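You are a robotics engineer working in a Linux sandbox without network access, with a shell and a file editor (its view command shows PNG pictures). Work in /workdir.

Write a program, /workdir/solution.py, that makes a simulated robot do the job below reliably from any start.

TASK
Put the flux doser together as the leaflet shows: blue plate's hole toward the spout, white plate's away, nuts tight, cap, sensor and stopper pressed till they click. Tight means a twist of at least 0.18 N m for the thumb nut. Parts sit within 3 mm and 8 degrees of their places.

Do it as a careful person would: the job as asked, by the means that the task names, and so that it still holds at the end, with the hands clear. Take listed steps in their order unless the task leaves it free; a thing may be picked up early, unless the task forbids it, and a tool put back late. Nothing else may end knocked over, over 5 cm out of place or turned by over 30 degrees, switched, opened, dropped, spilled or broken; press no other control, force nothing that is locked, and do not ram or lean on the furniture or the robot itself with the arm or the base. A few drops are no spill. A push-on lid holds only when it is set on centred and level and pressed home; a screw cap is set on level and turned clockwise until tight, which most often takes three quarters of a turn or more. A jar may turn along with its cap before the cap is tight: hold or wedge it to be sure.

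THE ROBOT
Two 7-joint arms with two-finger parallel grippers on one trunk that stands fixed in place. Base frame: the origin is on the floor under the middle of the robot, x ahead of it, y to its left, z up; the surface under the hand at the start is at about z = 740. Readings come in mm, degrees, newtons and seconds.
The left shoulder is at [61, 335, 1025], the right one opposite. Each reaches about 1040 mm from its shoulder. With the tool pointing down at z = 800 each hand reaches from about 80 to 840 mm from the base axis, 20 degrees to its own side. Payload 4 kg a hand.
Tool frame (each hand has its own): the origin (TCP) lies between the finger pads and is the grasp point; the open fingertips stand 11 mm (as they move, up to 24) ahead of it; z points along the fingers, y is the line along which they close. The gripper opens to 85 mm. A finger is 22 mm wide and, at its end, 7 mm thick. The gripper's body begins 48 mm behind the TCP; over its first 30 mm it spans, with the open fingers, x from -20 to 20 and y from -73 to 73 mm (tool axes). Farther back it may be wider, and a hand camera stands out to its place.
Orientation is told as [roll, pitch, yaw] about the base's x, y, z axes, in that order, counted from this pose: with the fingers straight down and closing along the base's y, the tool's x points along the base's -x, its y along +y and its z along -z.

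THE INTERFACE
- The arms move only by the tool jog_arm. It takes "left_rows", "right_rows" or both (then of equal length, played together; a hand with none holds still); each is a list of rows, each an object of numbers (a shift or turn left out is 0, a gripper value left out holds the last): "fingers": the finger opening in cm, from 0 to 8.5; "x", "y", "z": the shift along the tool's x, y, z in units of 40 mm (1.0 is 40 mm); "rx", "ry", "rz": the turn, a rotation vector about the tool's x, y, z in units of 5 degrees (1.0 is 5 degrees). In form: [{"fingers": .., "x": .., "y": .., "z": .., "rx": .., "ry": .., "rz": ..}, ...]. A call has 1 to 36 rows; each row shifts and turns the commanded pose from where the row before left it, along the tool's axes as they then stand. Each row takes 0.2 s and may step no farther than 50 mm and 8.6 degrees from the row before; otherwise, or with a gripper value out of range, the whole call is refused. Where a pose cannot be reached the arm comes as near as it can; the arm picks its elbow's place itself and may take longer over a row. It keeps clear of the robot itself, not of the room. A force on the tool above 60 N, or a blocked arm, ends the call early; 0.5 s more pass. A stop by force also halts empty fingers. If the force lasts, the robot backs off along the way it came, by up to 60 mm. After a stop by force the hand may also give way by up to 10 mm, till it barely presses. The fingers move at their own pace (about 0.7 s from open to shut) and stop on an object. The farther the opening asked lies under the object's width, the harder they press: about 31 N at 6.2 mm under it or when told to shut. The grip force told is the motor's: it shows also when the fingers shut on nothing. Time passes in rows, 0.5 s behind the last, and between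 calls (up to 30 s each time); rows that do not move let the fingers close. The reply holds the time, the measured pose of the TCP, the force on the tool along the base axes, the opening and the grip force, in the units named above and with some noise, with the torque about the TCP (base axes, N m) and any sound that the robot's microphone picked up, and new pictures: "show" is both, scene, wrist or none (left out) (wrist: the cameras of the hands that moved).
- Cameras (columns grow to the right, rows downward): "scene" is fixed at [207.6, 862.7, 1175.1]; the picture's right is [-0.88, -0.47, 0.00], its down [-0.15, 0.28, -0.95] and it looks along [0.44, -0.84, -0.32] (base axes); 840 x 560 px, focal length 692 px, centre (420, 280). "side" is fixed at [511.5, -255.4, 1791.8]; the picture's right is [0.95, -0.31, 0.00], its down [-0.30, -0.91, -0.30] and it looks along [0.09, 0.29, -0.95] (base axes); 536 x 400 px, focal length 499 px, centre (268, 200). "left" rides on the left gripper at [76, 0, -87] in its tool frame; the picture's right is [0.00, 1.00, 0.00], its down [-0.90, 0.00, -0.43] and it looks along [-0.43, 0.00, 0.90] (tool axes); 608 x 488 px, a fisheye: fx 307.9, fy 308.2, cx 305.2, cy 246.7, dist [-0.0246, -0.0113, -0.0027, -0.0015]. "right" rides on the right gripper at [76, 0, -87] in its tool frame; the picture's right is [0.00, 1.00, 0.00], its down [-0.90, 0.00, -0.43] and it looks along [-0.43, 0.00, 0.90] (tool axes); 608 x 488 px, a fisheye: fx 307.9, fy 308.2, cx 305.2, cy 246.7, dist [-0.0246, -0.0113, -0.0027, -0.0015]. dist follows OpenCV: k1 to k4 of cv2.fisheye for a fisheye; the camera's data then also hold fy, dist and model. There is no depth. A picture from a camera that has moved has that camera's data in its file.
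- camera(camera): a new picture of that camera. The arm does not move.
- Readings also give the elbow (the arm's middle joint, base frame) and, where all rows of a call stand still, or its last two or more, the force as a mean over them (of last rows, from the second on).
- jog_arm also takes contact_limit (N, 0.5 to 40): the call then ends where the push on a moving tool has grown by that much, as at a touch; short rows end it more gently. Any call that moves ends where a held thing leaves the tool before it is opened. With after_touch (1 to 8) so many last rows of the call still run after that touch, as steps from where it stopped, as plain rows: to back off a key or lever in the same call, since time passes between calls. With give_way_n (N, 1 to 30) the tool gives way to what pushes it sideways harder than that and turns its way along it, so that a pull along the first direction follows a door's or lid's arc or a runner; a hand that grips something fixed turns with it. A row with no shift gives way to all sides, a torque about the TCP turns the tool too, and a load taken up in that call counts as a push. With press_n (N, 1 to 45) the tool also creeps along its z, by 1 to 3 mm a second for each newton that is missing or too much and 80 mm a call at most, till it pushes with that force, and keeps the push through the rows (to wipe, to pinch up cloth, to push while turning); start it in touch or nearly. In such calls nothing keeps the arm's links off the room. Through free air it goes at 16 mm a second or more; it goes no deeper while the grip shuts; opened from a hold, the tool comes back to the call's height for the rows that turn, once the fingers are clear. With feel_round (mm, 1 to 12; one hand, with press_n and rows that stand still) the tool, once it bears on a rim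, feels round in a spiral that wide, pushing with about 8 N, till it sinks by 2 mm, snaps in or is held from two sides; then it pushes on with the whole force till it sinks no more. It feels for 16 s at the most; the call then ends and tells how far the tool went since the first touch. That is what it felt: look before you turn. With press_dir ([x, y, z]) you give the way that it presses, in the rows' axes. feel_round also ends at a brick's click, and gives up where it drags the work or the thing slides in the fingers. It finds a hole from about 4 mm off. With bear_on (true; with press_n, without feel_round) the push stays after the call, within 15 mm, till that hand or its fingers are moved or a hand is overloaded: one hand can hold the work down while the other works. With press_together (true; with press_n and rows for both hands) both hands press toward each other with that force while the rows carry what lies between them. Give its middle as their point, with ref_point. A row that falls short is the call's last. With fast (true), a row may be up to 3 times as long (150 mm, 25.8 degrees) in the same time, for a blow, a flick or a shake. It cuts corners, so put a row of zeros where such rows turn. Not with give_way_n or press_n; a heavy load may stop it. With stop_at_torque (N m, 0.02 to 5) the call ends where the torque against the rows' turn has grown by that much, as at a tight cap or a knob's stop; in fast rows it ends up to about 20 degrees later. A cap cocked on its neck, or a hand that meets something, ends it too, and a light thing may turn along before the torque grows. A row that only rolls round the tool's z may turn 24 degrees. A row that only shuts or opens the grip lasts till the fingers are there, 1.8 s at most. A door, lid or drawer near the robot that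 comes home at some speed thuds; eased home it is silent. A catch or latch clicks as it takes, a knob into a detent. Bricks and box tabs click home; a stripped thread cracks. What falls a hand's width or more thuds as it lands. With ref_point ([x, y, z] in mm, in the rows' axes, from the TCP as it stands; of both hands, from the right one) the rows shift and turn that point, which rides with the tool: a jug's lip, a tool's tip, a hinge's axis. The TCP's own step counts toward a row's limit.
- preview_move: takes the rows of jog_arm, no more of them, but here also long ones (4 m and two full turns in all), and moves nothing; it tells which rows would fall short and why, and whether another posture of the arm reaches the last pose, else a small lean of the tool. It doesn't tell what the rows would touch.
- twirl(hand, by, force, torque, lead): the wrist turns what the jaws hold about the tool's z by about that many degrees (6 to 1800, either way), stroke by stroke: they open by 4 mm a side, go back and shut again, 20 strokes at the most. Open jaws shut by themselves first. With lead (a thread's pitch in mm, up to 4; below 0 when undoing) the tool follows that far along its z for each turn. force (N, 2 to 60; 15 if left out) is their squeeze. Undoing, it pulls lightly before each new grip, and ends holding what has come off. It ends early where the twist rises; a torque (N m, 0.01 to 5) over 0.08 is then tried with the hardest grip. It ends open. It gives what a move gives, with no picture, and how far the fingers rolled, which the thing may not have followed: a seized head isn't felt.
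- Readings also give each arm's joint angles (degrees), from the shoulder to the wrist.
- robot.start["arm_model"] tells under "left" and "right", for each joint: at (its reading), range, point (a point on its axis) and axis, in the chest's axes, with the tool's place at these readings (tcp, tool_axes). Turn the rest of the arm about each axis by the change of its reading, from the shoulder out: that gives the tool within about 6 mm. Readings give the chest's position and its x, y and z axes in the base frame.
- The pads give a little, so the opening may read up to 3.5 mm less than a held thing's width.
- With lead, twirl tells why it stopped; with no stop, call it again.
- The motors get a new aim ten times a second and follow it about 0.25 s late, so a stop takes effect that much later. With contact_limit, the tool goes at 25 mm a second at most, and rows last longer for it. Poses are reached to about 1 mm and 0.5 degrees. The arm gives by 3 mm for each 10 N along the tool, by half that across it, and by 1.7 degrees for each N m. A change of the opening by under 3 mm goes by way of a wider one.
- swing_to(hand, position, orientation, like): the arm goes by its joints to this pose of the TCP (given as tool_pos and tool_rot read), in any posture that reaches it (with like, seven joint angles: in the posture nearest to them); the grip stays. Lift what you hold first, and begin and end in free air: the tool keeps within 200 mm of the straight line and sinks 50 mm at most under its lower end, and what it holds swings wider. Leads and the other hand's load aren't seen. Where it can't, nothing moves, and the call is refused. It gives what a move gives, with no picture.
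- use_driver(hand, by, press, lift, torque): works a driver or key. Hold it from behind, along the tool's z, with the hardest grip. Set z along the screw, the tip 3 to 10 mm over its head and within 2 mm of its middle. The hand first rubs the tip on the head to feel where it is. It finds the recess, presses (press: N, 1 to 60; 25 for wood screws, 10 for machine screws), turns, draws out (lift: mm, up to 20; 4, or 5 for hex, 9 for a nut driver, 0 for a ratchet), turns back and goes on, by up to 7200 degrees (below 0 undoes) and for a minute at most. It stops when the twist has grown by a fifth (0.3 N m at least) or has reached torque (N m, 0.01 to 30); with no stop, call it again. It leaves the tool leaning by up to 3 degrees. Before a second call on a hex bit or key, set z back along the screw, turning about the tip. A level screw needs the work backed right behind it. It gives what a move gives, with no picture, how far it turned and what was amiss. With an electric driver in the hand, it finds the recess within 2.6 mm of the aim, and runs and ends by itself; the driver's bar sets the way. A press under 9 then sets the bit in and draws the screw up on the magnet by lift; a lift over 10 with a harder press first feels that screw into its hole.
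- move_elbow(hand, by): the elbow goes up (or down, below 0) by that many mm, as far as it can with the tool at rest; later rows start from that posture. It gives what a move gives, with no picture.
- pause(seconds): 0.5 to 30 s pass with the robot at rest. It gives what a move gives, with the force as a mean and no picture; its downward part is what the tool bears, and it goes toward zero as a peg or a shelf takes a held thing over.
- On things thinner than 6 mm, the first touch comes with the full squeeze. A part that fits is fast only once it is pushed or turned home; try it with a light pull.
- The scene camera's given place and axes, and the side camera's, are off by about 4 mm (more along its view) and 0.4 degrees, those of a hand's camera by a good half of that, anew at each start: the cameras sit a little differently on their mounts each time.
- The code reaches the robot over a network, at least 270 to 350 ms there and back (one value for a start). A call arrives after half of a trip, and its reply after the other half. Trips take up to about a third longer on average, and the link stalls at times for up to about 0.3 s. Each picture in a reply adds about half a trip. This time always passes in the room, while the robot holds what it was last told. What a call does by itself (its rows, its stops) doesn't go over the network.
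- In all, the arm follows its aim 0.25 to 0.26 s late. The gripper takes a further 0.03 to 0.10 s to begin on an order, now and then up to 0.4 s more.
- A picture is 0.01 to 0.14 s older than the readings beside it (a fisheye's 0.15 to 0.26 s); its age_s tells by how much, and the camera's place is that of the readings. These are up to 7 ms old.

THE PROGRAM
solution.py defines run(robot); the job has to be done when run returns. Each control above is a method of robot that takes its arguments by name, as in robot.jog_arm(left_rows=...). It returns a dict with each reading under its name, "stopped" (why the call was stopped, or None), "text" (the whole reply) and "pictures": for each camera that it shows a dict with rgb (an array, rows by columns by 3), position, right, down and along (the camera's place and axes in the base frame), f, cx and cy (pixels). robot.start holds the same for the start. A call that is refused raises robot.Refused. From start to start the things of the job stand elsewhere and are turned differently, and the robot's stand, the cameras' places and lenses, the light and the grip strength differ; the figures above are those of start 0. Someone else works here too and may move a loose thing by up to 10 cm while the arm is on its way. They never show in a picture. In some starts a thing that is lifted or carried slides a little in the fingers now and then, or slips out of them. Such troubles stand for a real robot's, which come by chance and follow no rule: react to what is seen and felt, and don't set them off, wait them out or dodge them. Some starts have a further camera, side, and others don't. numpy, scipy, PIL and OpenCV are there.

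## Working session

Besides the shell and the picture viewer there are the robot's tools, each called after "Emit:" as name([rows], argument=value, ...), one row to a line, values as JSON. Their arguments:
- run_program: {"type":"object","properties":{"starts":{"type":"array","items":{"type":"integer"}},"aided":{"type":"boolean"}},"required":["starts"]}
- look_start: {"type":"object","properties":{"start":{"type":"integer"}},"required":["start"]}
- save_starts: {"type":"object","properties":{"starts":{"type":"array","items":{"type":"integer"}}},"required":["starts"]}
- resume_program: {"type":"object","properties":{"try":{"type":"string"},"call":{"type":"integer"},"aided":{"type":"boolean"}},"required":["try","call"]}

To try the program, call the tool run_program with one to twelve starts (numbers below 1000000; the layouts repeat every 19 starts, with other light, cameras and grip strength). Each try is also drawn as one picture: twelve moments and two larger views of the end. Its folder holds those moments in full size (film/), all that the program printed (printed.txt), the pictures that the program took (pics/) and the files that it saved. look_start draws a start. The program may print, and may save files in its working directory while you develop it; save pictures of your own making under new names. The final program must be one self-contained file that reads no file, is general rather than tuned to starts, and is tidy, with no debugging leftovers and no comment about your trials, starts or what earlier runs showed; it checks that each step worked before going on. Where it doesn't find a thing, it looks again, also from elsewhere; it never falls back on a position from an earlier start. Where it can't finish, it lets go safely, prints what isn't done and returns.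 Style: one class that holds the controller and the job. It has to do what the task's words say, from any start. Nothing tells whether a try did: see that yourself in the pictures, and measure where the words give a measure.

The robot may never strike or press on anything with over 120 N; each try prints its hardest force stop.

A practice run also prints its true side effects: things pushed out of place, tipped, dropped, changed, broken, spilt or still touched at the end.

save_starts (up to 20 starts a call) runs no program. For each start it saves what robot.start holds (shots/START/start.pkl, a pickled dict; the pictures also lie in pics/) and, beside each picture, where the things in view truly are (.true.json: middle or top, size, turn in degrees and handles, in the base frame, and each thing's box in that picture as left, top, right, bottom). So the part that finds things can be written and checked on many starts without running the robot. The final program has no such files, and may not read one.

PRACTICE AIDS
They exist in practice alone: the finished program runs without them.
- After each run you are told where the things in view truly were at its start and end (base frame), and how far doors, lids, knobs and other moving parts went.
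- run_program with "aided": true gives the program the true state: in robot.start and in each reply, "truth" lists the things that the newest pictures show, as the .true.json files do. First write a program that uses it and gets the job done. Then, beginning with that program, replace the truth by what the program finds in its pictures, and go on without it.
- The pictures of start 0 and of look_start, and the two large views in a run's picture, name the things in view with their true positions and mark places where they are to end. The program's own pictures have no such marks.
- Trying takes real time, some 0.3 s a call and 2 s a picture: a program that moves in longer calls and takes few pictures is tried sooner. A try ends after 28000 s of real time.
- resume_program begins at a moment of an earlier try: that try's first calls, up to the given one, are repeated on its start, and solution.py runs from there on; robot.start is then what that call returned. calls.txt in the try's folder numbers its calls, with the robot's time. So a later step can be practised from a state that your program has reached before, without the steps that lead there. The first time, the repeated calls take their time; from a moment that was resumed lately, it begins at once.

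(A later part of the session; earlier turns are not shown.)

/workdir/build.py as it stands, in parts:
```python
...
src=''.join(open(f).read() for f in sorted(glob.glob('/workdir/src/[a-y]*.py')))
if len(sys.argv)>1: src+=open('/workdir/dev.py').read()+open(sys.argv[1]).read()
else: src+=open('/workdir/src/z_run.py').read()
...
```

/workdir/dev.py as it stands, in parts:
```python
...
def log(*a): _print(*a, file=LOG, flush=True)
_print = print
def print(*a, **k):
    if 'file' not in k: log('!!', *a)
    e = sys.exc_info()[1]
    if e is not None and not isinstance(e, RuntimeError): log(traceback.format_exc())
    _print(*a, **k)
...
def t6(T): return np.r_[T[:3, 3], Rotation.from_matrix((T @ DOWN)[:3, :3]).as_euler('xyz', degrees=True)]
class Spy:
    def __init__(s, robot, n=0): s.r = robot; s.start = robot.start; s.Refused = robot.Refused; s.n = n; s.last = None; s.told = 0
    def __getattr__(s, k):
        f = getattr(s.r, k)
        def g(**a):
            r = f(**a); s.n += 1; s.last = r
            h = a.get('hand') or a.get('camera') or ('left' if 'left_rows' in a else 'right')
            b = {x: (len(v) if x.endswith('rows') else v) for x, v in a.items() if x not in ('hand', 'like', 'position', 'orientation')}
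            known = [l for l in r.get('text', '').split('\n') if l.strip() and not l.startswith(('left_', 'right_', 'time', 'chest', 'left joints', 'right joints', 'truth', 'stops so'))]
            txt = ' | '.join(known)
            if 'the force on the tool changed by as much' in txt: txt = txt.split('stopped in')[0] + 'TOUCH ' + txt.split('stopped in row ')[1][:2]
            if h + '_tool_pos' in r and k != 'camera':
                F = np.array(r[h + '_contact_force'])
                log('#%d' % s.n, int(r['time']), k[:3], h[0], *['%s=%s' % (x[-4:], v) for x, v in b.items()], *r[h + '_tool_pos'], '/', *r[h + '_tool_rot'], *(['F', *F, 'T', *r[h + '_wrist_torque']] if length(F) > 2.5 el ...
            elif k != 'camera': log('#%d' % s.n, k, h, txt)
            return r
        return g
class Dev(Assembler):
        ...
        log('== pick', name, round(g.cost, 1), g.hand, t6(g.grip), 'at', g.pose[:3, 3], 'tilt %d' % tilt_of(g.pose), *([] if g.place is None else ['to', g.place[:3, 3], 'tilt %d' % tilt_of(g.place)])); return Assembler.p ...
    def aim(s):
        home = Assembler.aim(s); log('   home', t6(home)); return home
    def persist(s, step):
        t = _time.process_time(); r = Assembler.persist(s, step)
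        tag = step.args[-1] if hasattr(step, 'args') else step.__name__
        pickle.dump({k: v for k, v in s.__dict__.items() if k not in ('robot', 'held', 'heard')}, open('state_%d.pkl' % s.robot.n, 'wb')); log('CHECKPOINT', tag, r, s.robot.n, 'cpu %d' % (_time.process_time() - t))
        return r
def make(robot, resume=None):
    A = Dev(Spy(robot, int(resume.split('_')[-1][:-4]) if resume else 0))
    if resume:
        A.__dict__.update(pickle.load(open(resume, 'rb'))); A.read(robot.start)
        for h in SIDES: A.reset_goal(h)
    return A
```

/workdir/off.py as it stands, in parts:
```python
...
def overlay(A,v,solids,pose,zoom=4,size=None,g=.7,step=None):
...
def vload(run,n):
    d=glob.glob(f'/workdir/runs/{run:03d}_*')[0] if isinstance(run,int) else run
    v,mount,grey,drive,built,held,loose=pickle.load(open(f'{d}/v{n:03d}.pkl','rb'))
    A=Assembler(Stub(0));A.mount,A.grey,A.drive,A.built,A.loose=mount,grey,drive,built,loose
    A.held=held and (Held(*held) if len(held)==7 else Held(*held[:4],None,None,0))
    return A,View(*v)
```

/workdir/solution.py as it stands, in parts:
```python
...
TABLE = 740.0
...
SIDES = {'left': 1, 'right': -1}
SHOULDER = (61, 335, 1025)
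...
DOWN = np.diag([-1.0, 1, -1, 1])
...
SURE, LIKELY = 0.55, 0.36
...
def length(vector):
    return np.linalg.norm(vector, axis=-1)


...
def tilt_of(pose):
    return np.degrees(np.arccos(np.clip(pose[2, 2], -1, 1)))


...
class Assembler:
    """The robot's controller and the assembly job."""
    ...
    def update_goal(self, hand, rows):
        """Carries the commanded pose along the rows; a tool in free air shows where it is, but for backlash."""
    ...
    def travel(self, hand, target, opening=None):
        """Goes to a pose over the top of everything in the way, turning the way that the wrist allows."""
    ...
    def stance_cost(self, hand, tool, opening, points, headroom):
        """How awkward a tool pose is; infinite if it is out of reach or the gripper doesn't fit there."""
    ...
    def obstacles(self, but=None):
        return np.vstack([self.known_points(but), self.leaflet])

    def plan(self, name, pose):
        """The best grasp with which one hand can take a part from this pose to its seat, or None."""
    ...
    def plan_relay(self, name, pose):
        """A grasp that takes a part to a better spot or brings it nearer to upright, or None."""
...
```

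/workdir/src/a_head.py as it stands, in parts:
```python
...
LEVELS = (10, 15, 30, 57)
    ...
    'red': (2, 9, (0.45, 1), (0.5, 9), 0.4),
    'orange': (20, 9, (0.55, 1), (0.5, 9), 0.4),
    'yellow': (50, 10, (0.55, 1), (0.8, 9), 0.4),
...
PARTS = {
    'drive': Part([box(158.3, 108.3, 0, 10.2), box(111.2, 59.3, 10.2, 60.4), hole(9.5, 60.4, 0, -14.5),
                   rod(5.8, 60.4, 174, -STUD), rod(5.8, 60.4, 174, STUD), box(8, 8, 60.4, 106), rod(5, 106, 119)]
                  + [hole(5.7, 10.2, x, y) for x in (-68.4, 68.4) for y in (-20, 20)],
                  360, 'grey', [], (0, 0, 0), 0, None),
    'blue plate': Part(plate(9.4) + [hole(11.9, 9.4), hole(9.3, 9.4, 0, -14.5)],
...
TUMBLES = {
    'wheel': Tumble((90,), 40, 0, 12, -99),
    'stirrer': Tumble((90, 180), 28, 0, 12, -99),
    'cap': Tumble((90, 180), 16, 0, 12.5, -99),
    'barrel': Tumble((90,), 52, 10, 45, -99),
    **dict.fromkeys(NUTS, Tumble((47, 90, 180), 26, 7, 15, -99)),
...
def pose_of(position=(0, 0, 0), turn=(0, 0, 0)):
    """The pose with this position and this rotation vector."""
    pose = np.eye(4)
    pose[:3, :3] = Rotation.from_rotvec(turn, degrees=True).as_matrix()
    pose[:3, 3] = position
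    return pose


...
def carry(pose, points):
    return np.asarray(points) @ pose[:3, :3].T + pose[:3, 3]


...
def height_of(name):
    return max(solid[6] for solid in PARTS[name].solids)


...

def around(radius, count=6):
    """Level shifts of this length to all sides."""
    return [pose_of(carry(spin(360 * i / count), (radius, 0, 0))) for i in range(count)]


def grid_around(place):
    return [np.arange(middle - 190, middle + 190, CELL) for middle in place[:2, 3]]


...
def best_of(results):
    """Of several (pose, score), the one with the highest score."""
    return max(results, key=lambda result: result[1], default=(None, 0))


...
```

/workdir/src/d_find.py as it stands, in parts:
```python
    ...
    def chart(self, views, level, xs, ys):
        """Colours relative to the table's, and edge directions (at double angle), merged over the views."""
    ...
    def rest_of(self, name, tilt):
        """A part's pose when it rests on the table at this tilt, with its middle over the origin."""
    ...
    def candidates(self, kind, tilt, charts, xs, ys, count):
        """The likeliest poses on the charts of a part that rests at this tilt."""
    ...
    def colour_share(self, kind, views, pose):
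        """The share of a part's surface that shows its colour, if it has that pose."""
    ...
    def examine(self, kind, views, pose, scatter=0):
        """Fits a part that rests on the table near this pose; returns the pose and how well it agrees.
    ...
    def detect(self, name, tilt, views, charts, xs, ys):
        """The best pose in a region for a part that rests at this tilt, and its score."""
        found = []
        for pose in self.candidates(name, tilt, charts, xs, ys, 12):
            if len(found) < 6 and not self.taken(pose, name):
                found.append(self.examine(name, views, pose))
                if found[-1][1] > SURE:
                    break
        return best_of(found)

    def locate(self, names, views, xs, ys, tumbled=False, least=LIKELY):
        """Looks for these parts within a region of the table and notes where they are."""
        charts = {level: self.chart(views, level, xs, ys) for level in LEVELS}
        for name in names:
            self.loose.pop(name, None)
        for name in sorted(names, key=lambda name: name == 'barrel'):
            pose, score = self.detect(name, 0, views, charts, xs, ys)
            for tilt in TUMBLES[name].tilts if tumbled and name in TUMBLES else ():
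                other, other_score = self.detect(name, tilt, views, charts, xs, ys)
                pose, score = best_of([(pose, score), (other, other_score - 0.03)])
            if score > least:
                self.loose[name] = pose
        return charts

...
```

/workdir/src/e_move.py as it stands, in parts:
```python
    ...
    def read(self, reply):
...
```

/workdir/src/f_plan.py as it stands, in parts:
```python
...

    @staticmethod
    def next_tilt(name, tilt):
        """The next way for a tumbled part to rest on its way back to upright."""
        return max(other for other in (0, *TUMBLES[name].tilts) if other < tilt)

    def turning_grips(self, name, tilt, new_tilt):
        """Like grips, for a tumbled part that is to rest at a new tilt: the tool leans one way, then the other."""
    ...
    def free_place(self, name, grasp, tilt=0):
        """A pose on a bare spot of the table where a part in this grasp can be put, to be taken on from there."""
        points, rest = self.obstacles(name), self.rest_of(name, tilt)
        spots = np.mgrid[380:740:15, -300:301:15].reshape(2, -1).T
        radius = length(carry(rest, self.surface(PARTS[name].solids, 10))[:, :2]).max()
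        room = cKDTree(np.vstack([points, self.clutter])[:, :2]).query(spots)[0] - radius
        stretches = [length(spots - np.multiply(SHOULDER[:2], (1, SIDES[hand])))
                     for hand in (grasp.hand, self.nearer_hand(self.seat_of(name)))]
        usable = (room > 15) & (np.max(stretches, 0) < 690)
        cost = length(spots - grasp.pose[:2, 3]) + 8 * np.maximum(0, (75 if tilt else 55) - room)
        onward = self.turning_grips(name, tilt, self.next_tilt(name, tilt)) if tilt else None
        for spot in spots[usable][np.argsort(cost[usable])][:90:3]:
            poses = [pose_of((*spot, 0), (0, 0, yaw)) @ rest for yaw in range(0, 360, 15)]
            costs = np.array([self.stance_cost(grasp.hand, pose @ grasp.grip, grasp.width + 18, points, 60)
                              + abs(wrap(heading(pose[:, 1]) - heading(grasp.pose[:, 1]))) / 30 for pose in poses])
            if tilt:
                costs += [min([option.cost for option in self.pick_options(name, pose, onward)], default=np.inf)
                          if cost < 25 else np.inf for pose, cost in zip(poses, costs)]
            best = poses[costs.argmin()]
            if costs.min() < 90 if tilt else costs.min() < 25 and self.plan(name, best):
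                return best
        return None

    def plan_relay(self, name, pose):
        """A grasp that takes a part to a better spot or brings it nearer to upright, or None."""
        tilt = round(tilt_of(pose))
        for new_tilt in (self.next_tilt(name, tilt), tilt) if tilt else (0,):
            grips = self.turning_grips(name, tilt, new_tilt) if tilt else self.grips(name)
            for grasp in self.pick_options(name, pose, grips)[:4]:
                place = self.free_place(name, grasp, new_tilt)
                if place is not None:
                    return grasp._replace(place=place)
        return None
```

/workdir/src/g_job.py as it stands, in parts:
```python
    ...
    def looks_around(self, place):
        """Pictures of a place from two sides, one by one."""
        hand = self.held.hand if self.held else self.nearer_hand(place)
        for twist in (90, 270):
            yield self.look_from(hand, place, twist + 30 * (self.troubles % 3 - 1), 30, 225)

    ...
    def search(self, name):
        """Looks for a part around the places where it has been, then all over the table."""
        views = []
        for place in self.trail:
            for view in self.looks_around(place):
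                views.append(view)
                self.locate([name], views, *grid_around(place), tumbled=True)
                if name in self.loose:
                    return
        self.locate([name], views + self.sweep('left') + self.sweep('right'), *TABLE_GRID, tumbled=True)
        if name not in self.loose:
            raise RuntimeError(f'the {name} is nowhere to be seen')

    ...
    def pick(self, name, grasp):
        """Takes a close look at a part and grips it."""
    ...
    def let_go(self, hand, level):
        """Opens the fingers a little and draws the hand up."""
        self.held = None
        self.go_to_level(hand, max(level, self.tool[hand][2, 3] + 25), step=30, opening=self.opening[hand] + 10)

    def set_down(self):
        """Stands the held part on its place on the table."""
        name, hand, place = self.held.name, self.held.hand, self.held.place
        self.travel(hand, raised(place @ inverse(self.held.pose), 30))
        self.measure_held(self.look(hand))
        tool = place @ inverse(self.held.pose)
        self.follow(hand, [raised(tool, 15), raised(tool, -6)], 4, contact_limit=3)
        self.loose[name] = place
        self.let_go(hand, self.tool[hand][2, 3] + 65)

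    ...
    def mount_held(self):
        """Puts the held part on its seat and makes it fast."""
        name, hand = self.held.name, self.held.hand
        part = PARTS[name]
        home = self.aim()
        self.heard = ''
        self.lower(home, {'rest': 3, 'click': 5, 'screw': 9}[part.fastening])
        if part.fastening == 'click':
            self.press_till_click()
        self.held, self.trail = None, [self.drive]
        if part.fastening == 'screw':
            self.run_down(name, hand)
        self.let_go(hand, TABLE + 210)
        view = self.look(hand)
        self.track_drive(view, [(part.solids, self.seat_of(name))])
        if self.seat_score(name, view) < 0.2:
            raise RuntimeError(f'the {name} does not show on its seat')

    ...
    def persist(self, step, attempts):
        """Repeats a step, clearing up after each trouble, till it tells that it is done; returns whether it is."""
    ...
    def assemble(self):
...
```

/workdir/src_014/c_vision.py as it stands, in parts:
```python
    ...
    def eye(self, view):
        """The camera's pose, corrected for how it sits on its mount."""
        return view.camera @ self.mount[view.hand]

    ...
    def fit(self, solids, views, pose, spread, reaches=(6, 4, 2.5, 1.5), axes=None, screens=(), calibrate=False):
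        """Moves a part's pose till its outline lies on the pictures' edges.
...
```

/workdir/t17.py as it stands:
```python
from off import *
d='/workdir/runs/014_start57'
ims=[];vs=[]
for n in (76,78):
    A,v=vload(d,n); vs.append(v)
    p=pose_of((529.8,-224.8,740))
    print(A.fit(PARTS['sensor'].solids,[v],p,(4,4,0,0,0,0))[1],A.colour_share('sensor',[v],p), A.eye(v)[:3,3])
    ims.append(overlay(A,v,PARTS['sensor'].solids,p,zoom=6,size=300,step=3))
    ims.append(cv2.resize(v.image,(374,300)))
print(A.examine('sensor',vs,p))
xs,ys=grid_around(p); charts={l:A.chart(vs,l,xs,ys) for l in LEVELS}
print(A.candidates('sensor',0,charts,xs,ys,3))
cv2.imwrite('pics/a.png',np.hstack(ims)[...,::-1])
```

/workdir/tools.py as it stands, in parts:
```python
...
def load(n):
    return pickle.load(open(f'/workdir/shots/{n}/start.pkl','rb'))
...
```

View /workdir/pics/a.png

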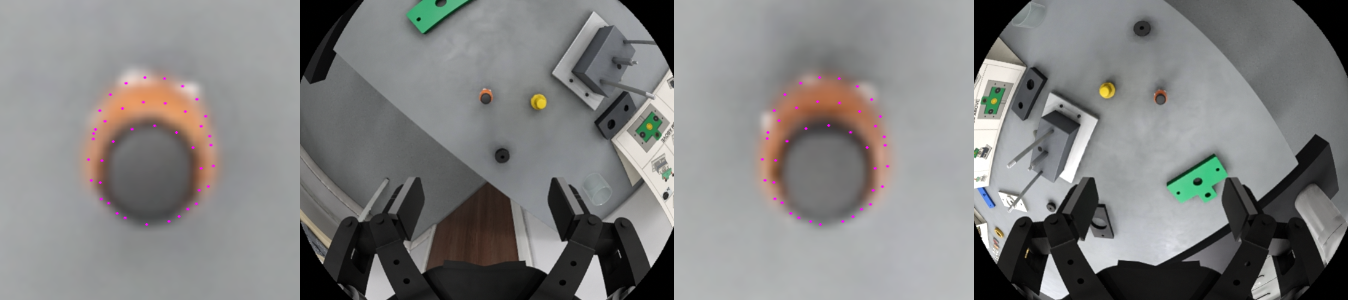

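```bash
cd /workdir && cat > ed.py <<'E'
def sub(f,a,b,n=1):
    p='/workdir/src/'+f if not f.startswith('/') else f; s=open(p).read()
    assert s.count(a)==n,(f,a,s.count(a))
    open(p,'w').write(s.replace(a,b))
E
python3 - <<'E'
from ed import sub
sub('a_head.py',"'orange': (20, 9, (0.55, 1), (0.5, 9), 0.4)","'orange': (20, 9, (0.42, 1), (0.5, 9), 0.35)")
sub('g_job.py',"twist + 30 * (self.troubles % 3 - 1), 30, 225)","twist + 30 * (self.troubles % 3 - 1), 0, 225)")
sub('f_plan.py','''    @staticmethod
    def next_tilt(name, tilt):
        """The next way for a tumbled part to rest on its way back to upright."""
        return max(other for other in (0, *TUMBLES[name].tilts) if other < tilt)

''','')
sub('f_plan.py',"self.turning_grips(name, tilt, self.next_tilt(name, tilt)) if tilt else None","self.turning_grips(name, tilt, next_tilt(tilt)) if tilt else None")
sub('f_plan.py',"(self.next_tilt(name, tilt), tilt)","(next_tilt(tilt), tilt)")
sub('a_head.py','''def around(radius''','''def next_tilt(tilt):
    """How a tumbled part is to rest next; one that is upside down is first laid on its side."""
    return 90 if tilt > 135 else 0


def around(radius''')
sub('g_job.py','''        self.loose[name] = place
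        self.let_go(hand, self.tool[hand][2, 3] + 65)''','''        self.trail = [place]
        if not self.troubles:
            self.loose[name] = place
        self.let_go(hand, self.tool[hand][2, 3] + 65)''')
sub('g_job.py','''        """Stands the held part on its place on the table."""''','''        """Stands the held part on its place on the table; after a trouble it has to be found anew there."""''')
E
export OMP_NUM_THREADS=1 OPENBLAS_NUM_THREADS=1; python3 t17.py | tail -8; for s in 54 56; do echo "=== $s"; awk '/topple barrel/{f=1} f' runs/014_start$s/log.txt | grep "pick\|held@\|close@\|Trouble\|detect@" | sed 's/  */ /g' | cut -c1-150 | head -24; done
```

```text
(array([[   1.  ,    0.  ,    0.  ,  529.69],
       [   0.  ,    1.  ,    0.  , -224.9 ],
       [   0.  ,    0.  ,    1.  ,  740.  ],
       [   0.  ,    0.  ,    0.  ,    1.  ]]), 0.6063677368906781)
[array([[   1. ,    0. ,    0. ,  529.8],
       [   0. ,    1. ,    0. , -224.8],
       [   0. ,    0. ,    1. ,  740. ],
       [   0. ,    0. ,    0. ,    1. ]])]
=== 54
== pick barrel 2.2 right [ 0. 0. 46.33 0. 0. 0. ] at [ 699.9 -196.22 740. ] tilt 0
!! Trouble: the right hand was held up on its way.
== pick barrel 2.2 right [ 0. 0. 46.33 0. 0. 0. ] at [ 699.9 -196.22 740. ] tilt 0
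!! Trouble: the right hand was held up on its way.
== pick barrel 2.2 right [ 0. 0. 46.33 0. 0. 0. ] at [ 699.9 -196.22 740. ] tilt 0
!! Trouble: the right hand was held up on its way.
== pick barrel 2.2 right [ 0. 0. 46.33 0. 0. 0. ] at [ 699.9 -196.22 740. ] tilt 0
!! Trouble: the right hand was held up on its way.
== pick barrel 2.2 right [ 0. 0. 46.33 0. 0. 0. ] at [ 699.9 -196.22 740. ] tilt 0
!! Trouble: the right hand was held up on its way.
== pick stirrer 37.1 left [ 8.9 8.9 33.47 0. 32. 45. ] at [914.41 334.01 740. ] tilt 0 to [575. 300. 740.] tilt 0
!! Trouble: the right hand was held up on its way.
== pick stirrer 37.1 left [ 8.9 8.9 33.47 0. 32. 45. ] at [914.41 334.01 740. ] tilt 0 to [575. 300. 740.] tilt 0
!! Trouble: the right hand was held up on its way.
== pick stirrer 37.1 left [ 8.9 8.9 33.47 0. 32. 45. ] at [914.41 334.01 740. ] tilt 0 to [575. 300. 740.] tilt 0
!! Trouble: the right hand was held up on its way.
== pick stirrer 37.1 left [ 8.9 8.9 33.47 0. 32. 45. ] at [914.41 334.01 740. ] tilt 0 to [575. 300. 740.] tilt 0
 close@124 [-0.27 -0.03] -0.8 score 0.90 TRUE stirrer off [-1.1 0. 0. ] tilt 0
 detect@131 stirrer 0 0.24 [499.54 -55.78] TRUE stirrer off [ -84.5 -187.2 6. ] tilt 90
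 detect@131 stirrer 90 0.40 [ 598.16 -173.58] TRUE stirrer off [-183.7 -61.4 -0.3] tilt 90
 detect@131 stirrer 180 0.26 [499.89 -55.6 ] TRUE stirrer off [ -84.9 -187.4 7. ] tilt 90
== pick stirrer 53.7 right [ -11.69 -11.69 21.43 -0. 65. -135. ] at [ 598.16 -173.58 754.32] tilt 89 to [ 500. -180. 740.] tilt 0
 close@133 [5.1 0.56] -5.6 score 0.11 TRUE stirrer off [-188. -62. -0.3] tilt 90
!! Trouble: the stirrer is not where it was.
=== 56
== pick barrel 0.8 right [ 0. 0. 46.33 0. 0. 0. ] at [ 634.47 -213.07 740. ] tilt 0
 close@154 [ 0.24 -0.09] 0.0 score 0.55 TRUE barrel off [ 0.3 -0.8 -0.5] tilt 0
 detect@160 barrel 0 0.35 [ 629.7 -197.82] TRUE barrel off [-3.7 -3.2 -1.5] tilt 90
 detect@160 barrel 90 0.60 [ 837.95 -323.15] TRUE barrel off [-192.6 141.7 0.2] tilt 90
== pick barrel 22.0 right [-15.01 0. 36.16 0. 60. 180. ] at [ 837.95 -323.15 765.85] tilt 89 to [620. -60. 740.] tilt 0
 close@163 [0.04 0.46] 0.1 score 0.17 TRUE barrel off [-192.6 141.3 0.2] tilt 90
!! Trouble: the barrel is not where it was.
 detect@166 barrel 0 0.44 [ 965.54 -512.54] TRUE barrel off [-339.5 311.5 -1.5] tilt 90
 detect@166 barrel 90 0.61 [1012.84 -447.59] TRUE barrel off [-368.3 266.9 0.2] tilt 90
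== pick stirrer 4.8 left [ 0. 0. 31.25 0. 0. 45. ] at [682.59 172.58 740. ] tilt 0
 close@169 [-0.47 0.17] 0.6 score 0.08 TRUE stirrer off [ 56.9 -30.8 0. ] tilt 0
!! Trouble: the stirrer is not where it was.
 detect@172 stirrer 0 0.75 [752.28 135.5 ] TRUE stirrer off [-0.3 -0.5 -0. ] tilt 0
 detect@172 stirrer 90 0.43 [798. 263.86] TRUE stirrer off [ -38. -128.6 -6.3] tilt 0
 detect@172 stirrer 180 0.63 [751.54 135.38] TRUE stirrer off [ 0.5 -0.4 1. ] tilt 0
== pick stirrer 11.3 left [ 0. 0. 31.25 0. 0. 45. ] at [752.28 135.5 740. ] tilt 0
 close@174 [-0.12 0.21] 0.2 score 0.75 TRUE stirrer off [-0.2 -0.7 -0. ] tilt 0
!! Trouble: the stirrer slipped out of the fingers.
 detect@180 stirrer 0 0.39 [867.76 265.84] TRUE stirrer off [-355.8 -273.8 0. ] tilt 0
 detect@180 stirrer 90 0.47 [783.39 141.56] TRUE stirrer off [-279.4 -149.7 -6.3] tilt 0
 detect@180 stirrer 180 0.41 [859.44 42.72] TRUE stirrer off [-347.4 -50.7 1. ] tilt 0
```

```bash
cd /workdir && cat > t17.py <<'E'
from off import *
ims=[]
for run,n,name,tilt in ((56,160,'barrel',90),(56,166,'barrel',90),(54,131,'stirrer',90)):
    d=f'/workdir/runs/014_start{run}'
    A,v=vload(d,n)
    t=[t for t in pickle.load(open(f'{d}/t{n:03d}.pkl','rb')) if name in t['name']][0]
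    res=[A.fit(PARTS[name].solids,[v],pose_of((*t['centre'][:2],0),(0,0,yaw))@A.rest_of(name,tilt),(4,4,0,0,0,10),axes=np.eye(4)) for yaw in range(0,360,15)]
    p,s=best_of(res); print(t,s,A.colour_share(name,[v],p))
    ims.append(overlay(A,v,PARTS[name].solids,p,zoom=3.5,size=300,step=4))
    if n==160: ims.append(cv2.resize(v.image,(374,300)))
cv2.imwrite('pics/a.png',np.hstack(ims)[...,::-1])
E
export OMP_NUM_THREADS=1 OPENBLAS_NUM_THREADS=1; python3 t17.py
```

```text
{'name': 'barrel', 'centre': [626.0, -201.0, 766.0], 'size': [52.0, 52.0, 55.0], 'yaw': -80.0, 'tilt': 90, 'foot_top_z': [740.0, 792.0]} 0.6859148144685743 0.9611111111111111
{'name': 'barrel', 'centre': [626.0, -201.0, 766.0], 'size': [52.0, 52.0, 55.0], 'yaw': -80.0, 'tilt': 90, 'foot_top_z': [740.0, 792.0]} 0.6818343265375456 0.9375
{'name': 'stirrer', 'centre': [415.0, -243.0, 754.0], 'size': [38.0, 38.0, 16.0], 'yaw': 155.0, 'tilt': 90, 'foot_top_z': [728.0, 781.0]} 0.5753841055804526 1.0
```

View /workdir/pics/a.png

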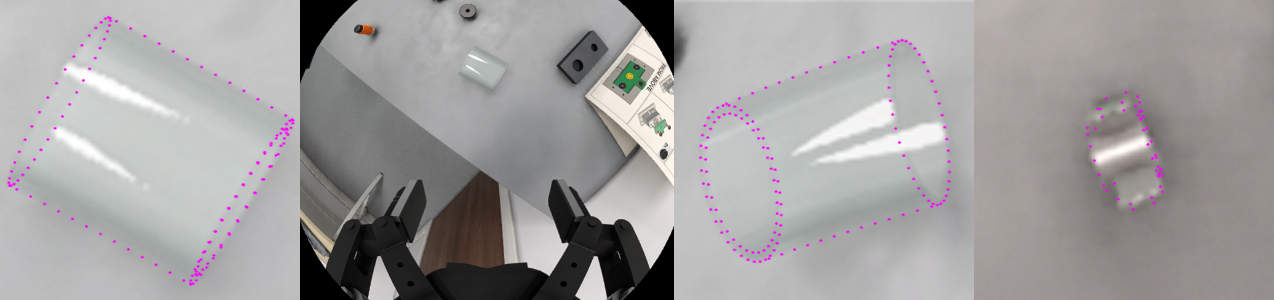

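```bash
cd /workdir && cat > t17.py <<'E'
from off import *
for run,ns,name,tilt in ((56,(160,),'barrel',90),(56,(166,),'barrel',90),(56,(160,166),'barrel',90),(54,(131,),'stirrer',90)):
    d=f'/workdir/runs/014_start{run}'
    vs=[]
    for n in ns:
        A,v=vload(d,n); vs.append(v)
    A.loose.pop(name,None)
    t=[t for t in pickle.load(open(f'{d}/t{n:03d}.pkl','rb')) if name in t['name']][0]
    p=pose_of(t['centre'])
    xs,ys=grid_around(p); charts={l:A.chart(vs,l,xs,ys) for l in LEVELS}
    print(name,t['centre'],[(*np.round(carry(q,(0,0,height_of(name)/2))[:2]).astype(int).tolist(),round(float(A.examine(name,vs,q)[1]),2)) for q in A.candidates(name,tilt,charts,xs,ys,8)])
E
export OMP_NUM_THREADS=1 OPENBLAS_NUM_THREADS=1; python3 t17.py
```

```text
barrel [626.0, -201.0, 766.0] [(628, -201, 0.69), (814, -337, 0.57), (632, -213, 0.41), (614, -161, 0.41), (630, -247, 0.31), (616, -149, 0.33), (680, -87, 0.29), (680, -69, 0.29)]
barrel [626.0, -201.0, 766.0] [(668, -317, 0.3), (652, -317, 0.27), (688, -317, 0.32), (706, -317, 0.27), (640, -317, 0.3), (464, -371, 0.34), (614, -317, 0.3), (486, -317, 0.29)]
barrel [626.0, -201.0, 766.0] [(628, -201, 0.67), (616, -149, 0.33), (614, -161, 0.41), (630, -247, 0.3), (632, -213, 0.38), (680, -87, 0.29), (680, -69, 0.29), (670, -315, 0.27)]
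stirrer [415.0, -243.0, 754.0] [(247, -257, 0.22), (247, -273, 0.24), (481, -79, 0.33), (247, -315, 0.25), (593, -181, 0.41), (247, -341, 0.21), (389, -383, 0.14), (405, -397, 0.18)]
```

```bash
cd /workdir && python3 - <<'E'
from ed import sub
sub('g_job.py','''        views = []
        for place in self.trail:
            for view in self.looks_around(place):
                views.append(view)
                self.locate([name], views, *grid_around(place), tumbled=True)
''','''        views, tumbled = [], len(self.trail) > 1 or self.troubles > 1
        for place in self.trail:
            for view, least in zip(self.looks_around(place), (SURE, LIKELY)):
                views.append(view)
                self.locate([name], views, *grid_around(place), tumbled, least)
''')
sub('g_job.py',"        self.trail = [place]\n","        self.trail.insert(0, place)\n")
sub('g_job.py',"        self.held, self.trail = None, [self.drive]\n","        self.held = None\n        self.trail.append(self.drive)\n")
sub('d_find.py',"if found[-1][1] > SURE:","if found[-1][1] > SURE and not tilt:")
sub('d_find.py',"other_score - 0.03","other_score - 0.05")
# dev harness
sub('/workdir/dev.py',"""            r = f(**a); s.n += 1; s.last = r
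""","""            r = f(**a); s.n += 1; s.last = r
            if r.get('time', 0) > s.cap: raise Timeout()
""")
sub('/workdir/dev.py',"class Spy:\n","class Timeout(Exception): pass\nclass Spy:\n    cap = 1450\n")
sub('/workdir/dev.py',"def persist(s, step):","def persist(s, step, attempts=5):")
sub('/workdir/dev.py',"Assembler.persist(s, step)","Assembler.persist(s, step, attempts)")
sub('/workdir/dev.py',"        tag = step.args[-1]","        tag = step.args[-1]")
sub('/workdir/dev.py',"if max(map(abs, r[h + '_tool_rot'][:2])) > 34 else []","if max(map(abs, r[h + '_tool_rot'][:2])) > 34 or abs(r[h + '_joint angles'][2]) > 65 or abs(r[h + '_joint angles'][4]) > 120 or r[h + '_joint angles'][5] < 0 else []")
sub('/workdir/dev.py',"""    def aim(s):""","""    def update_goal(s, hand, rows):
        r = Assembler.update_goal(s, hand, rows)
        if not r: log('   FELL SHORT', t6(s.goal[hand]))
        return r
    def aim(s):""")
E
cat > x3.py <<'E'
def topple(A, name, lean):
    if name not in A.loose: A.search(name)
    g = A.plan(name, A.loose[name]) or A.plan_relay(name, A.loose[name])
    if g is None: return True
    A.pick(name, g)
    h = A.held; hand = h.hand
    spots = np.mgrid[420:700:15, -260:261:15].reshape(2, -1).T
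    points = A.obstacles(name)
    room = cKDTree(np.vstack([points, A.clutter])[:, :2]).query(spots)[0]
    r = length(spots - np.multiply(SHOULDER[:2], (1, SIDES[hand]))); room[(r > 650) | (r < 420)] = 0
    for spot in spots[np.argsort(-room)][:40]:
        tools = [pose_of((*spot, TABLE + 56 + (name == 'barrel') * 25), (0, 0, yaw)) @ DOWN @ pose_of(turn=(0, lean, 0)) for yaw in range(0, 360, 15)]
        c = [A.stance_cost(hand, t, 50, points, 60) for t in tools]
        if min(c) < 15: break
    A.travel(hand, tools[int(np.argmin(c))]); A.let_go(hand, TABLE + 120)
    A.last_spot = pose_of((*spot, TABLE)); return True
def erect(A, name):
    A.troubles = max(A.troubles, 2)
    if name not in A.loose:
        A.trail = A.trail or [A.last_spot]; A.search(name)
    if tilt_of(A.loose[name]) < 5: return True
    g = A.plan_relay(name, A.loose[name])
    if g is None: log('NO PLAN'); return True
    A.pick(name, g)
    A.set_down()
    return False
def run(robot):
    A = make(robot)
    try:
        k = int(robot.start['left_tool_pos'][0] * 10 + .5) % 6
        if k > 1: return A.assemble()
        _print('scenario'); Spy.cap = 1000
        A.persist(A.survey)
        for name in (('stopper', 'first nut', 'cap', 'sensor', 'second nut', 'barrel', 'stirrer'), ('cap', 'first nut', 'barrel', 'stopper', 'stirrer', 'sensor'))[k]:
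            log('######## topple', name)
            A.persist(partial(topple, A, name, 60))
            _print(name, A.persist(partial(erect, A, name)))
        A.persist(A.withdraw)
    except Exception: traceback.print_exc(file=sys.stdout)
E
python3 build.py x3.py && python3 -m pyflakes solution.py 2>/dev/null | head
```

```text
1452 lines
```

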